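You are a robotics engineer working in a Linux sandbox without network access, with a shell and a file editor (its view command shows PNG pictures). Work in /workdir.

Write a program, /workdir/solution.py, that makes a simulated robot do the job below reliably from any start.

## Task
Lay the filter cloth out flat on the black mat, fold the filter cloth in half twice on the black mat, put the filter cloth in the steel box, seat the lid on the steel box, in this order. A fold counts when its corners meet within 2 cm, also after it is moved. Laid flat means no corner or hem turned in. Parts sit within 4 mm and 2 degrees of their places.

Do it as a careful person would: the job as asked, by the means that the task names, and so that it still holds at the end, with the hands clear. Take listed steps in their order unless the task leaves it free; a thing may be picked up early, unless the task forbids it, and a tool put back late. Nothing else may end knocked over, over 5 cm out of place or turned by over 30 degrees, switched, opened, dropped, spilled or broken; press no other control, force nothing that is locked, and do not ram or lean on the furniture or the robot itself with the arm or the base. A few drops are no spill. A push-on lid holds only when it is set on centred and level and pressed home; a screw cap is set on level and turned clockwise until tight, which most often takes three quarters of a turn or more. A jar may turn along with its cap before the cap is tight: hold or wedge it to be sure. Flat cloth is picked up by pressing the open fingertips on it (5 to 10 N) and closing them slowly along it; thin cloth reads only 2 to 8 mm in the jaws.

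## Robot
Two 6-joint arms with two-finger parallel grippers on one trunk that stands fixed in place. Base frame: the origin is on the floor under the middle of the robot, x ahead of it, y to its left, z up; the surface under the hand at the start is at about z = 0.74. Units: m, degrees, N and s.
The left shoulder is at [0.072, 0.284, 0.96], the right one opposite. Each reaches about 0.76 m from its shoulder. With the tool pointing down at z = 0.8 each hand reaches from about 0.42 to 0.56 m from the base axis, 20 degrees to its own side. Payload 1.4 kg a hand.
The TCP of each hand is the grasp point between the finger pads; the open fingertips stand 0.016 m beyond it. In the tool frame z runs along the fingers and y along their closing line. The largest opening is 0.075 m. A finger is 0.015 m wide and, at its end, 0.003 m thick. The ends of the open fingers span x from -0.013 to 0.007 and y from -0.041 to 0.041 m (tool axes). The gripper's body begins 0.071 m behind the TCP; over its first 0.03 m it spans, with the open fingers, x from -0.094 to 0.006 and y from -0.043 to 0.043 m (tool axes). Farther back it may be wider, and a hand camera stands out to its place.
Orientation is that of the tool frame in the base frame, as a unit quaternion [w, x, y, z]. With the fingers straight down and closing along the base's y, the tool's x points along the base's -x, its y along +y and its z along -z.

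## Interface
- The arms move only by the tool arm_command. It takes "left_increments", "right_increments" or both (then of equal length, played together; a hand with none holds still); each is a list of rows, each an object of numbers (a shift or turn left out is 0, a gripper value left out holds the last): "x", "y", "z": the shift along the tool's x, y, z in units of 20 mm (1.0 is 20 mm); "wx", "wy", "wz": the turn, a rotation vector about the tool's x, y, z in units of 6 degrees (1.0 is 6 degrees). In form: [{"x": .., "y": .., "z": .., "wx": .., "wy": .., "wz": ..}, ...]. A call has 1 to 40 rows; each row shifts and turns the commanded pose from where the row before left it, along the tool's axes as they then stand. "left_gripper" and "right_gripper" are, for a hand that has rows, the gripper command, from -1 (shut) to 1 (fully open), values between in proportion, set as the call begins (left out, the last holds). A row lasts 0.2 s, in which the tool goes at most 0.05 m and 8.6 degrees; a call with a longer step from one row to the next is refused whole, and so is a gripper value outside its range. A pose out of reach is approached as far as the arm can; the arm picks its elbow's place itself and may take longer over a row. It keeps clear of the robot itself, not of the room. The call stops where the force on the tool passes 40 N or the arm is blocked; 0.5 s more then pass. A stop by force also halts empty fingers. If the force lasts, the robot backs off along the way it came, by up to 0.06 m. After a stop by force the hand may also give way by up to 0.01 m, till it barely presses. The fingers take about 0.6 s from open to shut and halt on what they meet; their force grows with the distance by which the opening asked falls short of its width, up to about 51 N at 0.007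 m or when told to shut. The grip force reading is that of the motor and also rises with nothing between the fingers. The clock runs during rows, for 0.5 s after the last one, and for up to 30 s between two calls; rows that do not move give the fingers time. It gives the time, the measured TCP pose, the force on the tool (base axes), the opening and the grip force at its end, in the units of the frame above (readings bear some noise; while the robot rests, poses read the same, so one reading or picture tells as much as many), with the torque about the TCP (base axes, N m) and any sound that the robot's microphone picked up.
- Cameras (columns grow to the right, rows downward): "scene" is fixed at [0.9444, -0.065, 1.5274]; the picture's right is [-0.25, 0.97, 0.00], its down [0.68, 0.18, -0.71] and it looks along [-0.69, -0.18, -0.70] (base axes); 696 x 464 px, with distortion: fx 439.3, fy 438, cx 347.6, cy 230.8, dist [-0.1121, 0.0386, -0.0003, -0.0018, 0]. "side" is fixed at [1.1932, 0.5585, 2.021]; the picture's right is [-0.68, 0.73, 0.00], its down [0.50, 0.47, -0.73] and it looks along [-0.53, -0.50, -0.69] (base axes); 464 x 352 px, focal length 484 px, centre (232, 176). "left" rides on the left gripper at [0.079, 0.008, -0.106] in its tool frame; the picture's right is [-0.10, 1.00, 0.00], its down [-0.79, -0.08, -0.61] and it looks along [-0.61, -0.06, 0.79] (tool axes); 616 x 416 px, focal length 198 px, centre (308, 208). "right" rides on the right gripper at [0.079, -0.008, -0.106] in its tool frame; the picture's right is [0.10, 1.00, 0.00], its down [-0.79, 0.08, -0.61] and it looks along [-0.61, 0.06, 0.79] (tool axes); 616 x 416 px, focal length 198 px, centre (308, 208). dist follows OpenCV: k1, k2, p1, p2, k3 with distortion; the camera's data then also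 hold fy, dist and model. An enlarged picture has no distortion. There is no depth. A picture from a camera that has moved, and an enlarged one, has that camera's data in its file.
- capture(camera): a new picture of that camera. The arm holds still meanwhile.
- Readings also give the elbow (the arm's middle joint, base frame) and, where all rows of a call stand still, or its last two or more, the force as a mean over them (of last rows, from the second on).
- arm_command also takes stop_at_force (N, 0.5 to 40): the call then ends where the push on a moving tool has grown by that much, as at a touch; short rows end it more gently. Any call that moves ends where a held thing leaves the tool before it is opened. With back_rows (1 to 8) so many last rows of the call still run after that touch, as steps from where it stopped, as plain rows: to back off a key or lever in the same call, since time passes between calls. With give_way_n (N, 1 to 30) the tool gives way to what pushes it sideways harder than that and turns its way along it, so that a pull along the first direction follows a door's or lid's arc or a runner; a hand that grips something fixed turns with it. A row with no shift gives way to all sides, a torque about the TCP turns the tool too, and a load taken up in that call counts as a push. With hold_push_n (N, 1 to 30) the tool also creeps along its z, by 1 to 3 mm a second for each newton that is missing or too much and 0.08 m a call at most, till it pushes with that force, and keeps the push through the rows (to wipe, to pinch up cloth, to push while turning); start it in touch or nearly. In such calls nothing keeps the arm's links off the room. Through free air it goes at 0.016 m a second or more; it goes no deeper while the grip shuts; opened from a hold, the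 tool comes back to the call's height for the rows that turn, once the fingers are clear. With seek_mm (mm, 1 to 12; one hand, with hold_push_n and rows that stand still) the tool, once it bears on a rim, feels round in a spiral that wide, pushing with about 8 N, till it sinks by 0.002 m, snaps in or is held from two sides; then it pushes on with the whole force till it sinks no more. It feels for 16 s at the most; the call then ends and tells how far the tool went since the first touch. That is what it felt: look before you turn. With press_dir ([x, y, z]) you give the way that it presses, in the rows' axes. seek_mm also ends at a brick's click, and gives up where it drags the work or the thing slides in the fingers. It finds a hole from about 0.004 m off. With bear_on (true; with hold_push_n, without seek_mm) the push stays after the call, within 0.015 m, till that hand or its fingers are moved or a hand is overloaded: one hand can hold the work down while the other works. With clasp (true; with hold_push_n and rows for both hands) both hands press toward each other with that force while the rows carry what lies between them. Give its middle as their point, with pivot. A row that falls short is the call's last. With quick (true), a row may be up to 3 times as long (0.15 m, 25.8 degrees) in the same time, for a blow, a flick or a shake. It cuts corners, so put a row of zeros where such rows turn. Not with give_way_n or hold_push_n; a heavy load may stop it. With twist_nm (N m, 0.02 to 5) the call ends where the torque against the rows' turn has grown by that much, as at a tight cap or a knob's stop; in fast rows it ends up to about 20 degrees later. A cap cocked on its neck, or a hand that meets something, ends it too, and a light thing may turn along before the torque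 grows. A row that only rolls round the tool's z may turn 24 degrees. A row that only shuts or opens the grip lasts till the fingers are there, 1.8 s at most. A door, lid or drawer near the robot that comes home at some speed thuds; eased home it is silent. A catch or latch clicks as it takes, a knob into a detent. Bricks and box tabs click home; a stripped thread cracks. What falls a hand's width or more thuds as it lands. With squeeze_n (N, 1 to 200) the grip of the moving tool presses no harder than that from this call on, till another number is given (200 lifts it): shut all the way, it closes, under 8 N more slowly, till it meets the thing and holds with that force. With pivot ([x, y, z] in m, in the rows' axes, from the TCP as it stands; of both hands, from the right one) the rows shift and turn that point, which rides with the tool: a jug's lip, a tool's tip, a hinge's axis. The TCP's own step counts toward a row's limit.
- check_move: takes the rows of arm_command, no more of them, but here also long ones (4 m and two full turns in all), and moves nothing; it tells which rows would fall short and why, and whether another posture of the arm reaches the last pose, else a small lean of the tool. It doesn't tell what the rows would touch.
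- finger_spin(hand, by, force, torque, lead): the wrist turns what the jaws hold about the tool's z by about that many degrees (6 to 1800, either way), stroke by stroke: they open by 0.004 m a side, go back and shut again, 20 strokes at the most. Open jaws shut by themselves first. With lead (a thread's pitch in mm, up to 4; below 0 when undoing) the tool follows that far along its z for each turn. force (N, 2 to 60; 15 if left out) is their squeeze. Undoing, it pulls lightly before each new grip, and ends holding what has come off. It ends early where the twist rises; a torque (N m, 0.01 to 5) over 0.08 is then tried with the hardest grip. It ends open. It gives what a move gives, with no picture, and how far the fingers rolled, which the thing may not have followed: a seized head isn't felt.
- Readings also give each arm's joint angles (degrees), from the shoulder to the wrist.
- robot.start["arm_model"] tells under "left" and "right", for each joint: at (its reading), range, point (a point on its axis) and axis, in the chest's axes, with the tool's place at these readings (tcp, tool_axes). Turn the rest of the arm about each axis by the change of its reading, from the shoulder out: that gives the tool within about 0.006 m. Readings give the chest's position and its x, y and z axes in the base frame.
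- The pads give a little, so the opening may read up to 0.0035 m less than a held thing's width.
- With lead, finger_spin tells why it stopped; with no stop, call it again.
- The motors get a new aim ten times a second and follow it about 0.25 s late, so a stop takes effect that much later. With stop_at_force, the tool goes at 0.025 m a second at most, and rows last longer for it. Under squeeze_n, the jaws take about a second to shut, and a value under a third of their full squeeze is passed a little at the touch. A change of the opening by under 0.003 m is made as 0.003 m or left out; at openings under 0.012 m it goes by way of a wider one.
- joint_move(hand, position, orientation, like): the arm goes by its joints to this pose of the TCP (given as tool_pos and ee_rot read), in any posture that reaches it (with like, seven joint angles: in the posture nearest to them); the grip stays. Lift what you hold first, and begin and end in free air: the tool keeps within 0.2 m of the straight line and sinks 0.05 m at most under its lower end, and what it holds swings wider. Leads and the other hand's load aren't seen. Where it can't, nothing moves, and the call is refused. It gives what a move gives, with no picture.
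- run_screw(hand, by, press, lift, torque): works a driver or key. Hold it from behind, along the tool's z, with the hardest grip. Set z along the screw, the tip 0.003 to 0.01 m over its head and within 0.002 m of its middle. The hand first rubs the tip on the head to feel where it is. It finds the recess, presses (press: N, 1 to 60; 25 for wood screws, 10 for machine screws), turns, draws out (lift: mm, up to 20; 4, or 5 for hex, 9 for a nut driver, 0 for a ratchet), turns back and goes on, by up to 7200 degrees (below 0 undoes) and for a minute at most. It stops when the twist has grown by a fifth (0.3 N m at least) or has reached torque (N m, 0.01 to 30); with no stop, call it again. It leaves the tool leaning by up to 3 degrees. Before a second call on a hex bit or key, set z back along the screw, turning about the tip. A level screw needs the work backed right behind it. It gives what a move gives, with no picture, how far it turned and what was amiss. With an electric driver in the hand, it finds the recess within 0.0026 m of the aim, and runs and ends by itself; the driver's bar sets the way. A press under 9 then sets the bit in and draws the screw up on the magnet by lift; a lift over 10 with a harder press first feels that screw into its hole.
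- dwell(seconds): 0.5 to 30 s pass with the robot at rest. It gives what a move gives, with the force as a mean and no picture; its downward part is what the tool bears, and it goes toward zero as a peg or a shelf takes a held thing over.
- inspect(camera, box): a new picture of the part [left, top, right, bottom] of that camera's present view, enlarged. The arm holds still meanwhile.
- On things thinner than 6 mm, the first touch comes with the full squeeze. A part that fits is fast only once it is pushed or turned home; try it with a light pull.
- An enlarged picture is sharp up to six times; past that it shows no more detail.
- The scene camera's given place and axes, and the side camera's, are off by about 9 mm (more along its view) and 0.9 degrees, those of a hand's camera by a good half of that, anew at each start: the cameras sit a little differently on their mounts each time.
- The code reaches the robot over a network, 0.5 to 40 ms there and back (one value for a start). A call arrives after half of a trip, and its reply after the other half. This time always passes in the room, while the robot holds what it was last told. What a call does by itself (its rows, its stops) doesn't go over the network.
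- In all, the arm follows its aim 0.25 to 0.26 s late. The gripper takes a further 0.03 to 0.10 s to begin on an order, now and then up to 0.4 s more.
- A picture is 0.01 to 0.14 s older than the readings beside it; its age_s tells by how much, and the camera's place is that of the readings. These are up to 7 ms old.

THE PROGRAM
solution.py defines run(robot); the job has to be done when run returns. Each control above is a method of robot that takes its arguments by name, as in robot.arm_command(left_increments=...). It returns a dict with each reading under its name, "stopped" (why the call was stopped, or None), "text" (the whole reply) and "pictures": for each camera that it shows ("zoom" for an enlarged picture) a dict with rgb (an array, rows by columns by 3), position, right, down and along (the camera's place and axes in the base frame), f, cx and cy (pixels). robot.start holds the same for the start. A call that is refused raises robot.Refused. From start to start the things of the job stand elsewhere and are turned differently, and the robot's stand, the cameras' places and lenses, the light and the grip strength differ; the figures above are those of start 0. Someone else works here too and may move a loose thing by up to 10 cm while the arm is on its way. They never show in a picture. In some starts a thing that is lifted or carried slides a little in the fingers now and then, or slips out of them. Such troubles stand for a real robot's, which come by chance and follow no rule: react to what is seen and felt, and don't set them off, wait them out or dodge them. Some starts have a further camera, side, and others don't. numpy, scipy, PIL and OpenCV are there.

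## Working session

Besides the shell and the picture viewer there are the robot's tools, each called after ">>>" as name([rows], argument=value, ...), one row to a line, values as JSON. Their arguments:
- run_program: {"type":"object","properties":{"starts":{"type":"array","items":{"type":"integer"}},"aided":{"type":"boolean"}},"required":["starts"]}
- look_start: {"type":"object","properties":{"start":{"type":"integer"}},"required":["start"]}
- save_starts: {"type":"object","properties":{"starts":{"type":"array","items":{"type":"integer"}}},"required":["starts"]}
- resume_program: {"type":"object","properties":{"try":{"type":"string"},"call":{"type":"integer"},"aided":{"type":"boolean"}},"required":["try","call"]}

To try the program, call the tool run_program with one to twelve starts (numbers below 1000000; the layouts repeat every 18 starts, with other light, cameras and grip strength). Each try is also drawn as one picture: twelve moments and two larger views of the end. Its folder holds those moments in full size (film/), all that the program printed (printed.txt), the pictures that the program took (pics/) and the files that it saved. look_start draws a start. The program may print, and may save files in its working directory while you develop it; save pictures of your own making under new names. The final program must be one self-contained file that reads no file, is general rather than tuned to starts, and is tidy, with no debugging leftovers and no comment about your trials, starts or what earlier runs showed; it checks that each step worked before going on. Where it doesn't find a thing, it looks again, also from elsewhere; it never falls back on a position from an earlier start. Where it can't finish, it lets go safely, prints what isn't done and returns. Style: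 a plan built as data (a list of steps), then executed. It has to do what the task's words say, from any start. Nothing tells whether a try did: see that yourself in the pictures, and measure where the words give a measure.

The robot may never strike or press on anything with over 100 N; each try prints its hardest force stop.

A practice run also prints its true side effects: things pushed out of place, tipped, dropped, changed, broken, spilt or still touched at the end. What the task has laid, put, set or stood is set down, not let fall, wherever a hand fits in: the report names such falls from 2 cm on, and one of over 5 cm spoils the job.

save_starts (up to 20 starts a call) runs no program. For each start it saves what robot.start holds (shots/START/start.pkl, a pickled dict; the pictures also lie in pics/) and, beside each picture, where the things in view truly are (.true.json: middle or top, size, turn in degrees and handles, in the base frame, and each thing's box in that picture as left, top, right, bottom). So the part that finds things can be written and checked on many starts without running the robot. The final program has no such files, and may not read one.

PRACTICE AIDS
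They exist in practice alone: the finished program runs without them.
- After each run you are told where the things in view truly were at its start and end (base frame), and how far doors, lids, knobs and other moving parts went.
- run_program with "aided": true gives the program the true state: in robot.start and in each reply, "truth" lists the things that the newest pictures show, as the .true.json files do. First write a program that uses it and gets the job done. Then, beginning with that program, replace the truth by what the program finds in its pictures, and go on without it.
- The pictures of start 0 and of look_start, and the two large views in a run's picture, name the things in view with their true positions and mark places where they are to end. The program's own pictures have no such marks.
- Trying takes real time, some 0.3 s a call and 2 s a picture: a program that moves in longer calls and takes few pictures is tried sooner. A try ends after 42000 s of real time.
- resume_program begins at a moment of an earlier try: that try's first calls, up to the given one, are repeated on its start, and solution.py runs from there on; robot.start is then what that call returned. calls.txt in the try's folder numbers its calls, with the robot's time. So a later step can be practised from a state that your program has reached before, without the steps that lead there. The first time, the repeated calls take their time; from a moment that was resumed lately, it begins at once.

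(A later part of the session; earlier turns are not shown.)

```bash
cd /workdir && cat dev/harness.py dev/xl.py dev/xc.py dev/x13.py dev/build.py dev/dry.py
```

```text
# ================= dev harness
import pickle, time, base64, zlib, builtins
np.set_printoptions(precision=3, suppress=True, linewidth=200)
def pack(sv):
    d = dict(sv.__dict__); d['fixed'] = {k: {**v, 'rgb': v['rgb'].shape} for k, v in d['fixed'].items()}
    return pickle.dumps(d)
def unpack(b):
    sv = Survey.__new__(Survey); sv.__dict__.update(pickle.loads(b))
    sv.fixed = {k: {**v, 'rgb': np.zeros(v['rgb'], np.uint8)} for k, v in sv.fixed.items()}
    return sv
class Spy:
    def __init__(s, robot, n=0):
        s.robot, s.start, s.Refused, s.n, s.log, s.rig, s.extra, s.truth, s.t = robot, robot.start, robot.Refused, n, [], None, None, robot.start.get('truth'), 0
        s.states = {}
    def __getattr__(s, name):
        f = getattr(s.robot, name)
        def g(**k):
            if s.rig is not None:
                s.states[s.n] = dict(survey=pack(s.rig.survey), hands=[dict(aim=s.aims[i], goal=h.goal, load=s.loads[i], opening=h.opening) for i, h in enumerate(s.rig.hands)])
            r = f(**k); s.n += 1; s.t = r.get('time_s', s.t)
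            if s.rig is not None: s.aims = [h.aim.copy() for h in s.rig.hands]; s.loads = [h.load.copy() for h in s.rig.hands]
            if r.get('truth'): s.truth = r['truth']
            s.log.append(dict(n=s.n, name=name, args=k, reply=dict(r), x=None if s.rig is None else s.rig.survey.x.copy(), aims=getattr(s, 'aims', None)))
            if name == 'arm_command':
                odd = [l for l in r['text'].split('\n') if not l.startswith(('left_', 'right_', 'chest', 'time_s', 'truth', 'stops so far')) and 'joints allow' not in l]
                if odd: note('!!', ' '.join(odd)[:130])
            return r
        return g
    def attach(s, rig):
        s.rig = rig; s.aims = [h.aim.copy() for h in rig.hands]; s.loads = [h.load.copy() for h in rig.hands]
    def thing(s, name):
        return next((t for t in s.truth if t['name'] == name), None)
    def save(s):
        if s.rig is not None:
            s.states[s.n] = dict(survey=pack(s.rig.survey), hands=[dict(aim=h.aim, goal=h.goal, load=h.load, opening=h.opening) for h in s.rig.hands])
        for e in s.log:
            for p in e['reply'].get('pictures', {}).values():
                if not isinstance(p['rgb'], bytes): p['rgb'] = cv2.imencode('.jpg', p['rgb'][:, :, ::-1], [cv2.IMWRITE_JPEG_QUALITY, 97, cv2.IMWRITE_JPEG_SAMPLING_FACTOR, cv2.IMWRITE_JPEG_SAMPLING_FACTOR_444])[1].tobytes()
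        pickle.dump(dict(log=s.log, states=s.states, start=s.start, extra=dict(mat=s.mat, more=s.extra)), open('log.pkl', 'wb'))
def dev_rig(robot):
    if RESUME is None:
        spy = Spy(robot); survey = start_survey(spy); rig = Rig(spy, survey); spy.attach(rig)
        spy.mat = spy.thing('black mat') if spy.truth else None
        return spy, rig, False
    R = pickle.loads(zlib.decompress(base64.b64decode(RESUME)))
    def off(r): return abs(r[2]['time_s'] - robot.start.get('time_s', r[2]['time_s'])) + norm(np.subtract(r[2]['right_tool_pos'], robot.start.get('right_tool_pos', r[2]['right_tool_pos'])))
    n, st, start = min(R, key=off)
    spy = Spy(robot, n); survey = unpack(st['survey'])
    spy.start = {**start, **{k: v for k, v in robot.start.items()}, 'truth': start['truth']}; spy.mat = start.get('mat'); spy.truth = start['truth']
    rig = Rig(spy, survey)
    for h, d in zip(rig.hands, st['hands']): h.__dict__.update(d)
    spy.attach(rig)
    return spy, rig, True
def to_mat(spy, p):
    m = spy.mat; p = np.array(p, float)
    return (p - [m['top'][0], m['top'][1], 0]) @ about_z(rad(m['yaw'] + 90))
SPY = []
def note(*a):
    with open('notes.txt', 'a') as f: builtins.print(f'[{SPY[0].n} {SPY[0].t:.0f}s]' if SPY else '', *[(x * 1e3).round().astype(int).tolist() if isinstance(x, np.ndarray) else f'{x:.3f}' if isinstance(x, float) else x for x in a], file=f)
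def say(spy, *a): note(*a)
def stage(tag, scoops=None, margin=None):
    spy = SPY[0]; rig = spy.rig; n0 = spy.n
    if scoops:
        if margin: rig.fixed_views([s.hand.tip for s in scoops], margin)
        elif spy.truth: [spy.inspect(camera=s.hand.name,box=[238,140,378,234]) for s in scoops]
    T = next((t for e in spy.log[::-1][:(spy.n - n0 if scoops else 7)] for t in e['reply'].get('truth') or [] if t['name'] == 'filter cloth'), None)
    if T is None: return note('==', tag, *[f'w{s.hand.width * 1e4:.0f}' for s in scoops or []])
    C = to_mat(spy, T['own_corners'])
    if not scoops: return note('==', tag, 'open', T['lies_open'], 'top', T['top_z'], C - [0, 0, MAT_Z], 'D', np.sort([norm(C[i] - C[j]) for i in range(4) for j in range(i)]))
    if margin:
        a, b = [s.hand.tip for s in scoops]; u = unit(np.r_[(a - b)[:2], 0]); F = np.array([np.cross(u, UP), u, UP]).T; m = (a + b) / 2
        L = (C - [m[0], m[1], MAT_Z]) @ F
        return note('  ', tag, 'tips z', np.array([a[2], b[2]]) - MAT_Z, 'span', norm(a - b), 'w', [round(s.hand.width * 1e4) for s in scoops], 'corners(fwd,left,z)', L[np.lexsort((L[:, 0], L[:, 1] < 0))], 'D', np.sort([norm(C[i] - C[j]) for i in range(4) for j in range(i)]))
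    out = []
    for s in scoops:
        t, A = s.hand.pose(); k = np.argsort(norm(C - t, axis=1))[:s.layers]
        out += [f'{s.hand.name[0]} w{s.hand.width * 1e4:.0f} z{(t[2] - MAT_Z) * 1e3:.0f} pinch {(s.pinch - s.xy) @ s.inward * 1e3:.0f} tool', (C[k] - t) @ A]
    note('  ', tag, *out)
def run(robot):
    spy, rig, resumed = dev_rig(robot); SPY[:] = [spy]
    try: experiment(spy, rig, resumed)
    except Exception:
        import traceback; note(traceback.format_exc())
    spy.save()
LIDS=np.array([[0.263, -0.644], [0.659, -0.388], [0.683, -0.403], [0.705, -0.352], [0.706, -0.343], [0.647, -0.348], [0.618, -0.231], [0.623, -0.29], [0.678, -0.251], [0.73, -0.211], [0.639, -0.254], [0.581, -0.254], [0.667, -0.355], [0.643, -0.302], [0.608, -0.395], [0.644, -0.39], [0.686, -0.363], [0.642, -0.254]])
def layout(spy):
    t=spy.thing('steel lid'); return int(norm(LIDS-t['centre'][:2],axis=1).argmin())
def last_truth(spy,name):
    return next((t for e in spy.log[::-1] for t in e['reply'].get('truth') or [] if t['name']==name),None) or next(t for t in spy.start['truth'] if t['name']==name)
def true_square(spy,name,half=.103,height=.048):
    t=last_truth(spy,name); return Square(to_mat(spy,t['centre']),rad(t['yaw']-spy.mat['yaw']),half,height)
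VARIANT=dict(wide=.03,long=.035,fill=.8,step=lambda s:1.0)
def fresh_truth(name):
    spy=SPY[0]
    for cam in (None,'scene','left','right'):
        if cam: spy.capture(camera=cam)
        for e in spy.log[::-1]:
            if e['name'] not in('capture','inspect'): break
            t=next((t for t in e['reply'].get('truth') or [] if t['name']==name),None)
            if t: return t
    return last_truth(spy,name)
def dq(s,T): return 'None' if s is None else f'{((s.middle-T.middle)*1e3).round(1)} {np.degrees(wrap(s.yaw-T.yaw,np.pi/2)):.1f}d z{(s.height-T.height)*1e3:.1f} sl{np.degrees(s.slope).round(1)}'
def true_lid():
    spy=SPY[0]; t=fresh_truth('steel lid'); s=Square(to_mat(spy,t['centre']),rad(t['yaw']-spy.mat['yaw']),.105,t['centre'][2]-.801+.0515); s.t=t; return s
def stage_lid(tag,a,b=None,aim=None):
    spy=SPY[0]
    if not spy.truth: return note('  ',tag,a.middle,None if b is None else dq(b,a))
    T=true_lid(); B=true_square(spy,'steel box'); B.height=.0515
    note('  ',tag,'| true-box',dq(T,B).split(' sl')[0],'tilt',T.t['tilt'],'| thought',dq(a,T),*(['| aim',aim-B.middle,'box',B.middle] if aim is not None else ['| seen',dq(b,T)]))
def stage_box(tag,b):
    if SPY[0].truth: note('  ',tag,dq(b,true_square(SPY[0],'steel box')))
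    else: note('  ',tag,b and b.middle)
def stage_things(job):
    spy=SPY[0]
    if not spy.truth: return note('   things',job.lid.middle,job.lid.height,job.box.middle)
    L=true_lid(); B=true_square(spy,'steel box')
    if max(norm(job.lid.middle-L.middle),norm(job.box.middle-B.middle),abs(job.lid.height-L.height))>.003 or not job.lid.half: note('   THINGS lid',dq(job.lid,L),job.lid.half,'box',dq(job.box,B))
def print(*a): note('PRINT',*a)
def flat_truth(job):
    t=fresh_truth('filter cloth'); C=to_mat(SPY[0],t['own_corners']); D=np.sort([norm(C[i]-C[j]) for i in range(4) for j in range(i)])
    note('flaw',float(flaw(job.cloth,job.site)))
    return t['lies_open']>=.97 and D[0]>.3 and job.cloth.quad(job.site.ahead) is not None
def attempt(job,name,act,focus,look=True):
    note('####',name,1); ok=True
    try: act(job)
    except (Failed,job.rig.robot.Refused) as e: print(f'{name}: {e}'); ok=False
    if look or not ok: free_hands(job); job.look(focus)
    return ok
def corners_now():
    return to_mat(SPY[0],fresh_truth('filter cloth')['own_corners'])-[0,0,MAT_Z]
def snap(rig,tag,point,margin=.12,hands=()):
    n=SPY[0].n+1; rig.fixed_views([point],margin)
    for h in hands: rig.glance(h)
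    C=corners_now(); note('  snap',tag,f'pic{n}',C,'D',np.sort([norm(C[i]-C[j]) for i in range(4) for j in range(i)]),'tips',*[h.tip-[0,0,MAT_Z] for h in rig.hands],'w',[round(h.width*1e4) for h in rig.hands])
def resumed_job(spy,rig,focus=MAT_FOCUS):
    job=Job(rig); job.box=true_square(spy,'steel box',BOX_HALF,BOX_RIM); job.lid=true_lid(); job.lid.half=LID_HALF; job.lid.height=max(job.lid.height,.008)
    hands=[rig.look(h.name) for h in rig.hands]; steel=rig.fixed_views([at(STEEL_FOCUS)],0.28)
    job.views=hands+rig.fixed_views([at(focus)],.25); job.cloth=cloth_outline(job.views); job.track(steel+hands)
    return job
def flat_truth(job):
    t=fresh_truth('filter cloth'); C=to_mat(SPY[0],t['own_corners']); D=np.sort([norm(C[i]-C[j]) for i in range(4) for j in range(i)])
    note('flaw',float(flaw(job.cloth,job.site)))
    return t['lies_open']>=.97 and D[0]>.3 and job.cloth.quad(job.site.ahead) is not None
def attempt(job,name,act,focus,look=True):
    note('####',name,1); ok=True
    try: act(job)
    except (Failed,job.rig.robot.Refused) as e: print(f'{name}: {e}'); ok=False
    if look or not ok: free_hands(job); job.look(focus)
    return ok
def experiment(spy,rig,resumed):
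    global TIME_LIMIT
    TIME_LIMIT=215
    n=layout(spy); k=[1,2,4,5,7,8,10,12,13,14,15,17,3,6,9,11,16,0].index(n)
    VARIANT.update(first=('scoop','pinch')[k%2],regrip=(1,1,0,2,1,0)[k//2%6]); note(n,VARIANT)
    learn_arms(rig); job=Job(rig)
    if execute(job,PLAN[:2]+(PLAN[2]._replace(check=flat_truth),)): return
    if not attempt(job,'fold the cloth in half',fold_once,MAT_FOCUS): return
    note('folded_once',folded_once(job))
    if not attempt(job,'fold the cloth in half again',fold_again,MAT_FOCUS,VARIANT['regrip']): return
    if VARIANT['regrip']: note('folded_twice',folded_twice(job))
    attempt(job,'put the cloth in the box',box_cloth,STEEL_FOCUS); note('boxed',boxed(job))
# build.py exp.py [run_dir call]...  -> dev solution ; build.py final -> final solution
import sys,glob,pickle,base64,zlib
src=''.join(open(f).read() for f in sorted(glob.glob('/workdir/src/[a-y]_*.py')))
if sys.argv[1]=='final':
    out=''.join(l for l in (src+open('/workdir/src/z_run.py').read()).splitlines(True) if not l.lstrip().startswith(('note(','stage(','stage_')))
else:
    res=None
    if len(sys.argv)>2:
        R=[]
        for run,n in zip(sys.argv[2::2],map(int,sys.argv[3::2])):
            D=pickle.load(open(f'/workdir/runs/{run}/log.pkl','rb'))
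            st={k:v for k,v in D['start'].items() if k not in('pictures','text')}; T={t['name']:t for t in st.get('truth') or []}
            for e in D['log']:
                if e['n']<=n: st.update({k:v for k,v in e['reply'].items() if k not in('pictures','text')}); T.update({t['name']:t for t in e['reply'].get('truth') or []})
            st['truth']=list(T.values())
            if 'mat' not in st: st['mat']=next((t for t in D['start'].get('truth',[]) if t['name']=='black mat'),None)
            R.append((n,D['states'][n],st))
        res=base64.b64encode(zlib.compress(pickle.dumps(R))).decode()
    out=src+open('/workdir/dev/harness.py').read()+f'RESUME={res!r}\n'+open('/workdir/dev/xl.py').read()+open('/workdir/dev/xc.py').read()+open(sys.argv[1]).read()
compile(out,'s','exec');open('/workdir/solution.py','w').write(out)
# dry.py layout.. : kinematic dry run of the cloth steps with scripted outlines
exec(open('/workdir/dev/load.py').read())
VERB='-v' in sys.argv
def note(*a):
    if VERB or a[0] in('fold plan','box plan','knob tilt','folded'): print('   ',*a)
def stage(*a): pass
stage_lid=stage_box=stage_things=stage
exec([l for l in open('/workdir/dev/xl.py') if l.startswith('VARIANT')][0])
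_hl=open('/workdir/src/h_cloth_steps.py').read().replace('if norm(left.tip - right.tip) < span + 0.018:','if norm(left.tip - right.tip) > 0.29:'); exec(compile(_hl,'h','exec'))
class Kin:
    Refused=RuntimeError
    def __init__(s,start):
        s.start=start; s.t=0; s.least=.008; s.q={h:rad(np.array(start[h+'_joint angles'])[[0,1,3,4,5,6]]-[0,0,0,0,90,0])*JOINT_SIGNS[h] for h in HANDS}; s.c={h:q.copy() for h,q in s.q.items()}; s.w=dict.fromkeys(HANDS,.075); s.rig=None; s.worst={}
    def reply(s):
        r=dict(stopped=None,text='',time_s=s.t)
        for h in HANDS:
            r[h+'_joint angles']=np.insert(np.degrees(s.q[h]*JOINT_SIGNS[h])+[0,0,0,0,90,0],2,0); r[h+'_grip_width']=s.w[h]; r[h+'_wrist_force']=np.zeros(3)
        return r
    def arm_command(s,**k):
        n=len(k.get('left_increments') or k['right_increments']); assert 0<n<=40; s.t+=.2*n+.5
        import inspect; who='/'.join([f.function for f in inspect.stack(0) if f.function not in('arm_command','command','play','line','<module>')][:2])
        for i in range(n):
            for h in HANDS:
                if h+'_increments' in k:
                    row=k[h+'_increments'][i]; tcp,A=chain(s.c[h])[3:]; d=.02*np.array([row[a] for a in 'xyz']); w=rad(6)*np.array([row[a] for a in('wx','wy','wz')]); assert norm(d)<=.05 and norm(w)<=rad(8.6)
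                    s.c[h]=solve_chain(tcp+A@d,A@turn(w)); st=stiction(s.q[h]); s.q[h]=np.clip(s.q[h],s.c[h]-st,s.c[h]+st)
            if min(x.pose(s.q[x.name])[0][2] for x in s.rig.hands)<MAT_Z-.004: continue
            B=[x.balls(s.q[x.name]) for x in s.rig.hands]
            for key,v in [('arms',gap_between(*B))]+[('crowd'+x.name[0],-x.crowding(s.q[x.name]).max()) for x in s.rig.hands]+[(nm,min(t.gaps(b).min() for b in B)) for nm,t in s.rig.obstacles.items()]: s.worst[key]=min(s.worst.get(key,(9,'')),(v,who+(f' {[int(s.rig.obstacles[key].gaps(b).argmin()) for b in B]}' if key in s.rig.obstacles else f' {s.rig.hands[key[-1]=="r"].crowding(s.q[HANDS[key[-1]=="r"]]).argmax()}' if key[0]=='c' else '')+f' {np.degrees(s.q[HANDS[key!="crowdl"]]).round()}'))
        for h in HANDS:
            if h+'_gripper' in k: s.w[h]=max((k[h+'_gripper']+1)/2*.075,s.least)
        return s.reply()
    def dwell(s,seconds): s.t+=seconds; return s.reply()
    def report(s,tag): print(f'  {tag} t={s.t:.0f}',{k:(round(float(v)*1e3),w) for k,(v,w) in s.worst.items() if v<(-.004 if k[0]=='c' else .012)}); s.worst={}
def poly(P):
    m=np.zeros(TABLE_GRID.xy.shape[:2],np.uint8); cv2.fillPoly(m,[np.int32(TABLE_GRID.cell(np.array(P))[:,::-1]*16)],1,shift=4); return Outline(m)
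NOW=[None]
def cloth_outline(v): return NOW[0]
Rig.look=Rig.zoom=Rig.glance=lambda s,*a:None
def printed_line(views,xy,*a): return xy
Rig.fixed_views=lambda s,*a:[]
def make(n):
    st=pickle.load(open(f'/workdir/shots/{n}/start.pkl','rb')); T={t['name']:t for t in json.load(open(f'/workdir/shots/{n}/pics/000_scene.true.json'))['things']}; m=T['black mat']
    sv=Survey(st,np.array(m['top'][:2]),rad(m['yaw']+90)); r=Kin(st); rig=r.rig=Rig(r,sv)
    sq=lambda t,*a:Square((np.array(t['centre'])-m['top'])@about_z(rad(m['yaw']+90)),rad(t['yaw']-m['yaw']),*a)
    rig.obstacles.update(box=sq(T['steel box'],.103,.048),lid=sq(T['steel lid'],.105,.008),knob=sq(T['steel lid'],.014,.035))
    return r,rig
def rect(site,a,b,c,d): return poly([site.xy(a,c),site.xy(b,c),site.xy(b,d),site.xy(a,d)])
Rig.close_views=lambda s,*a:[]
def fit_lid(v,l): return l
def fit_box(v,b): return b
def hide(v,l): return v
def rim_shows(*a): return False
Rig.look=Rig.zoom=Rig.glance=lambda s,*a:None
def _look(s,focus):
    s.rig.travel({hand: watch_pose(hand, focus) for hand in s.rig.hands}); s.cloth=NOW[0]; s.track([])
Job.look=_look
if __name__=='__main__':
  for n in [int(a) for a in sys.argv[1:] if a[0]!='-']:
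    r,rig=make(n); job=Job(rig); site=job.site; h=.159; print(n,site.middle); t0=time.time(); job.box,job.lid=rig.obstacles['box'],rig.obstacles['lid']
    def go(f,o,tag,focus=MAT_FOCUS):
        if o is not None: job.cloth=NOW[0]=o
        try: f(job)
        except Failed as e: print('  FAILED',e)
        free_hands(job); job.look(focus); r.report(tag)
    job.look(MAT_FOCUS); r.report('start')
    if not lid_aside(job):
        r.least=.031; go(park_lid,None,'park'); job.lid=parking_place(job); job.look(MAT_FOCUS); r.least=.008; print('  aside',lid_aside(job))
    if '-s' in sys.argv:
      go(spread_cloth,poly([(-.07,.26),(-.2,.37),(-.08,.45),(.02,.36)]),'trail')
      job.misses=3; go(spread_cloth,poly(job.box.middle+np.array([(-.07,.07),(-.07,-.07),(.07,-.07),(.07,.07)])),'anywhere')
      for tag,o in (('tri',poly([(-.13,.28),(-.13,-.15),(.09,.07)])),('sq',rect(site,-h,h,-h,h))): go(spread_cloth,o,tag)
    def laid(end,way,long):
        l=left_of(way)*long/2; return poly([end+l,end-l,end-l-way*h,end+l-way*h])
    _t=Line.trail
    def trail(s,rig,end,way,path):
        _t(s,rig,end,way,path); LAID[:]=[end,way]
        print('     lay way',round(np.degrees(heading(way))),'end',end,'tilts',[round(np.degrees(g.tilt)) for g in s.grips],'face',[round(np.degrees(g.facing)) for g in s.grips],'q',*[np.degrees(g.hand.q).round() for g in s.grips])
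    Line.trail=trail; LAID=[]
    for VARIANT['first'],VARIANT['regrip'] in (('pinch',1),('scoop',2)):
        go(fold_once,rect(site,-h,h,-h,h),'fold1 '+VARIANT['first']); go(fold_again,laid(*LAID,2*h),'fold2')
        go(box_cloth,laid(*LAID,h),'box',STEEL_FOCUS)
    Line.trail=_t
    if '-l' in sys.argv:
      r.least=.031; go(seat_lid,None,'lid',STEEL_FOCUS); job.lid=Square(job.box.middle,job.box.yaw,LID_HALF,LID_ON_BOX); job.look(STEEL_FOCUS); print('  seated',seated(job)); r.report('check'); go(seat_lid,None,'relid',STEEL_FOCUS)
    print('  cpu',round(time.time()-t0))
```

```bash
cd /workdir && cat dev/ed.py dev/load.py dev/an47.py dev/cond.py; cat src/j_lid.py | head -120
```

```text
def sub(p,*pairs):
    p='/workdir/'+p; s=open(p).read()
    for a,b in pairs:
        assert s.count(a)==1,(p,a,s.count(a)); s=s.replace(a,b)
    open(p,'w').write(s)
def between(p,a,b,new):
    p='/workdir/'+p; s=open(p).read(); i=s.index(a); j=s.index(b,i+1) if b else len(s)
    open(p,'w').write(s[:i]+new+s[j:])
import sys,pickle,json,time,glob
for f in sorted(glob.glob('/workdir/src/[a-y]_*.py')): exec(compile(open(f).read(),f,'exec'))
np.set_printoptions(precision=3,suppress=True,linewidth=200)
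class Log:
    """views of a logged run"""
    def __init__(s,name):
        s.D=pickle.load(open(f'/workdir/runs/{name}/log.pkl','rb')); s.log=s.D['log']; s.by={e['n']:e for e in s.log}
    def survey(s,n):
        k=min(k for k in s.D['states'] if k>=n); sv=Survey.__new__(Survey); sv.__dict__.update(pickle.loads(s.D['states'][k]['survey'])); sv.fixed={k:{**v,'rgb':np.zeros(v['rgb'],np.uint8)} for k,v in getattr(sv,'fixed',{}).items()}; return sv
    def pics(s): return [(e['n'],e['name'],e['args']['camera']) for e in s.log if e['name'] in('capture','inspect')]
    def view(s,n,register=True):
        e=s.by[n]; cam=e['args']['camera']; p=dict(next(iter(e['reply']['pictures'].values())))
        p['rgb']=cv2.imdecode(np.frombuffer(p['rgb'],np.uint8),1)[:,:,::-1]
        sv=s.survey(n); v=sv.view(cam,p)
        if cam in HANDS and register:
            if e['name']=='capture': v.registered=sv.register(v)
            else:
                m=max(k for k,nm,c in s.pics() if k<n and nm=='capture' and c==cam); w=s.view(m); v.place,v.axes=w.place,w.axes
        v.hidden=s.rig(n,sv).hidden(v)
        return v
    def rig(s,n,sv=None):
        st=dict(s.D['start'])
        for e in s.log:
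            if e['n']<=n: st.update({k:v for k,v in e['reply'].items() if k.startswith(('left_','right_'))})
        r=type('R',(),dict(start=st)); return Rig(r,sv or s.survey(n))
    def looks(s):
        'groups of pictures taken without a move between'
        out=[];cur=[]
        for e in s.log:
            if e['name'] in('capture','inspect'): cur.append(e['n'])
            elif cur: out.append(cur);cur=[]
        return out+([cur] if cur else [])
    def rounds(s):
        return [ns for ns in s.looks() if s.by[ns[0]]['name']=='inspect' and s.by[ns[-1]]['name']=='capture' and len(ns)>=3]
    def corners(s,ns):
        T=next((t for t in map(s.truth,ns) if t),None); return None if T is None else s.to_mat(T['own_corners'])
    def truth(s,n,name='filter cloth'):
        T=s.by[n]['reply'].get('truth') or []; return next((t for t in T if t['name']==name),None)
    def to_mat(s,p):
        m=s.D['extra']['mat'] if s.D.get('extra') else next(t for t in s.D['start']['truth'] if t['name']=='black mat')
        return (np.array(p,float)-[m['top'][0],m['top'][1],0])@about_z(rad(m['yaw']+90))
def sheet(ims,cols,out='/workdir/dev/t.png',w=None):
    if w: ims=[cv2.resize(i,(w,int(round(w*i.shape[0]/i.shape[1]))),interpolation=cv2.INTER_AREA) for i in ims]
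    H=max(i.shape[0] for i in ims); W=max(i.shape[1] for i in ims)
    ims=[np.pad(i,((0,H-i.shape[0]),(0,W-i.shape[1]),(0,0))) for i in ims]
    while len(ims)%cols: ims.append(np.zeros_like(ims[0]))
    cv2.imwrite(out,np.vstack([np.hstack(ims[k:k+cols]) for k in range(0,len(ims),cols)])[:,:,::-1])
def top(v,o=None,C=None,low=(-.26,-.24),high=(.24,.46),cs=True):
    g=TABLE_GRID; im=np.ascontiguousarray(g.draw(v,v.rgb,MAT_Z+.001).astype(np.uint8))
    P=lambda p:tuple(int(round(k)) for k in g.cell(p)[::-1])
    if o is not None and len(o.points):
        cv2.polylines(im,[np.int32(np.round(g.cell(o.points)[:,::-1]))],True,(0,255,0),1)
        for c in (o.corners if cs else []):
            cv2.line(im,P(c.xy),P(c.xy+.02*c.inward),(0,255,255),1); cv2.putText(im,f'{c.doubt:.0f}',P(c.xy-.015*c.inward),0,.45,(255,255,0) if c.doubt<4 else (0,200,255))
    if C is not None:
        for i,p in enumerate(C): cv2.circle(im,P(p),4,(255,0,0),1)
    a,b=g.cell(low).astype(int),g.cell(high).astype(int)
    return np.ascontiguousarray(im[a[0]:b[0],a[1]:b[1]])
import sys; sys.argv=['x']; __name__='m'
exec(open('/workdir/dev/dry.py').read())
r,rig=make(5); L,R=rig.hands; cy=-(L.foot[1]+R.foot[1])/2; fx=L.foot[0]-.06
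for nu in (0,12,24,36):
  for yc in (-.04,.0,.04):
    a=direction(rad(nu)); l=left_of(a); ext=.162*abs(a[0])+.081*abs(l[0]); c=np.array([fx+.315+ext,yc-cy])
    far=[End(c+.162*a+s*.081*l,unit(-a-s*l)) for s in(1,-1)]; near=[c-.162*a+s*.081*l for s in(1,-1)]
    cost,S=plan_fold(rig,far,near)
    if not S: print(nu,yc,'none'); continue
    Q=[fold_route(s,t,g) for s,t,g in zip(S,S[::-1],near)]
    print(nu,yc,'cost',round(cost,1),*[f'| tilt {np.degrees(s.tilt):.0f} swing {np.degrees(s.style[0]):.0f} face {np.degrees(s.facing):.0f} strain {q[1]:.1f} endz {s.hand.pose(q[0][-1])[1][:,2].round(2)}' for s,q in zip(S,Q)],'gaps',[round(gap_between(L.balls(p),R.balls(q))*1e3) for p,q in zip([S[0].q]+Q[0][0],[S[1].q]+Q[1][0])])
import sys,re
for run in sys.argv[1:]:
    out=[]; 
    for l in open(f'/workdir/runs/{run}/notes.txt'):
        m=re.match(r'\[(\d+) (\d+)s\] (.*)',l)
        if not m: out.append(l.rstrip()[:100]); continue
        n,t,s=m.groups()
        if s.startswith('####'):
            w=s.split(); tag={'lay':'S','find':'F','make':'P','put':'BOX','seat':'LID'}.get(w[1],'F2' if 'again' in s else 'F1'); cur=f'{tag}@{n}'; out.append(cur)
        elif s.startswith('== area'):
            o=re.search(r'open ([\d.]+)',s); D=re.search(r'D (\[.*\])',s)
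            if o:
                D=eval(D.group(1)); out[-1]+=f'={float(o.group(1))*100:.0f}'+(f'{D[:2]}' if out[-1].startswith('F1') else f'{D}' if out[-1].startswith(('F2','BOX')) else '')
        elif s.startswith('PRINT'): out[-1]+='<'+s.split(': ')[-1][:28]+'>'
        elif 'aim failed' in s: out[-1]+='(aim)'
        elif s.startswith('!!') and 'out of reach' not in s: out[-1]+='{'+s[3:50]+'}'
        elif s.startswith('taut'): out[-1]+='h'
        elif s.strip().startswith('held'): out[-1]+='.'
    print(run[3:],' '.join(out).replace(', ',','))


# ---------------------------------------------------------------- the lid

LID_WEIGHT = 4.0
KNOB_BITE = 0.012
KNOB_WIDTHS = (0.024, 0.036)
CARRY_HEIGHT = LID_ON_BOX + 0.028
SEATING_SHY = 0.004


def overhead_pose(hand, square, quarter):
    """A pose from which the hand's camera looks down on the square; the gripper hides one side of it."""
    way = hand.outward(square.middle)
    facing = way + quarter * np.pi / 2 + wrap(square.yaw - way, np.pi / 2)
    axes = grip_axes(facing, rad(20), facing - rad(120) if quarter else way)
    camera = at(square.middle, square.height + 0.39)
    return hand.reach(camera + axes @ (TCP_TO_TIP - hand.survey.mount[hand.name][0]), axes)


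def knob_joints(hand, lid, axes, back=0.0, rise=0.0):
    return hand.joints(at(lid.middle, lid.height + KNOB_MIDDLE + rise) + (KNOB_BITE - back) * axes[:, 2], axes)


def knob_axes(hand, lid, goals):
    """The most upright axes with which the hand holds the knob both here and at the goals."""
    for intrusion in (0.0, 0.006, 0.012):
        for tilt in rad(np.arange(0, 53, 2)):
            for swing in rad([0, 15, -15, 30, -30]):
                axes = grip_axes(hand.outward(lid.middle) + swing, tilt)
                poses = (knob_joints(hand, place, about_z(wrap(place.yaw - lid.yaw, np.pi / 2)) @ axes, rise=rise)
                         for place in [lid] + goals for rise in (0.004, CARRY_HEIGHT - place.height))
                if all(hand.can_take(q, intrusion) for q in poses):
                    return axes
    raise Failed('the lid is out of reach')


class Carried:
    """The lid in a hand, as it was last seen."""

    def __init__(self, hand, lid):
        self.hand = hand
        self.fix(lid)

    def fix(self, lid):
        tip, axes = self.hand.pose()
        level = turn(np.r_[left_of(lid.slope), 0])
        self.lid = lid
        self.offset, self.axes = level @ (tip - at(lid.middle, lid.height)), level @ axes

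    def joints(self, xy, height, yaw):
        turned = about_z(wrap(yaw - self.lid.yaw, np.pi / 2))
        return self.hand.joints(at(xy, height) + turned @ self.offset, turned @ self.axes)

    def expected(self):
        """Where the lid is now, if it has not slid."""
        tip, axes = self.hand.pose()
        turned = axes @ self.axes.T
        middle = tip - turned @ self.offset
        return Square(middle, self.lid.yaw + heading(turned[:, 0]), LID_HALF, middle[2] - MAT_Z, -turned[:2, 2])

    def held(self):
        return KNOB_WIDTHS[0] < self.hand.width < KNOB_WIDTHS[1]

    def move(self, rig, stops, speed, **extras):
        went = rig.line({self.hand: [self.joints(*stop) for stop in stops]}, speed, **extras)
        if not went or not self.held():
            raise Failed('the lid met something' if self.held() else 'the lid is not in the hand')

    def look(self, views):
        """Learn from these pictures how the lid has slid in the hand."""
        lid = self.expected()
        near = 2.0 * (norm(SEARCH_GRID.xy - lid.middle, axis=-1) < 0.025)
        seen = fit_lid(views, lid) or fit_lid(views, search_square(
            views, LID_HALF, lid.height, lid.yaw + rad(np.arange(-15, 16, 3)), near)[0])
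        stage_lid('carried', lid, seen)
        self.fix(seen or lid)
        return self.expected()

    def set_down(self, rig, place):
        """Carry the lid to this place on the table, lower it and let it go."""
        now = self.expected()
        self.move(rig, [(now.middle, CARRY_HEIGHT, now.yaw), (place.middle, CARRY_HEIGHT, place.yaw),
                        (place.middle, LID_ON_TABLE + 0.015, place.yaw)], 0.12)
        self.move(rig, [(place.middle, LID_ON_TABLE, place.yaw)], 0.03)
        leave_knob(rig)


def take_lid(job, goals):
    """Grip the knob and lift the lid clear of the box's rim."""
    rig, hand, lid = job.rig, job.rig.right, job.lid
    for name in ('lid', 'knob', 'box') if lid.height > BOX_RIM - 0.01 else ('lid', 'knob'):
        rig.obstacles.pop(name, None)
    axes, rise = knob_axes(hand, lid, goals), 0.0 if lid.half else 0.004
    note('knob tilt', round(np.degrees(np.arccos(-axes[2, 2]))))
    rig.travel({hand: knob_joints(hand, lid, axes, 0.05, 0.03), rig.left: watch_pose(rig.left, goals[0].middle)},
               openings={hand: 0.065})
    if lid.half:
        lid = fit_lid(rig.close_views([rig.left], [at(lid.middle, lid.height)], 0.15) + [rig.glance(hand)], lid)
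        stage_lid('before grip', job.lid, lid)
        if lid is None:
            raise Failed('the lid is no longer where it was')
    if not rig.line({hand: [knob_joints(hand, lid, axes, back, rise + 0.1 * back) for back in (0.03, 0)]}, speed=0.07):
        raise Failed('the fingers met the lid')
    rig.settle([hand], 0.002)
    rig.grip({hand: 0.0}, rows=4, squeeze_n=200)
    closing = unit(axes[:2, 1])
    middle = lid.middle + ((hand.tip[:2] - lid.middle) @ closing) * closing
    job.carried = carried = Carried(hand, Square(middle, lid.yaw, LID_HALF, lid.height))
    carried.move(rig, [(middle, lid.height + 0.002, lid.yaw)], 0.05)
    hand.burden = LID_WEIGHT
    carried.move(rig, [(middle, lid.height + 0.015, lid.yaw), (middle, CARRY_HEIGHT + 6 * rise, lid.yaw)], 0.1)
    return carried


def leave_knob(rig):
    hand = rig.right
    hand.burden = 0.0
    rig.play({hand: [hand.q]})
    rig.grip({hand: 0.06}, rows=3)
```

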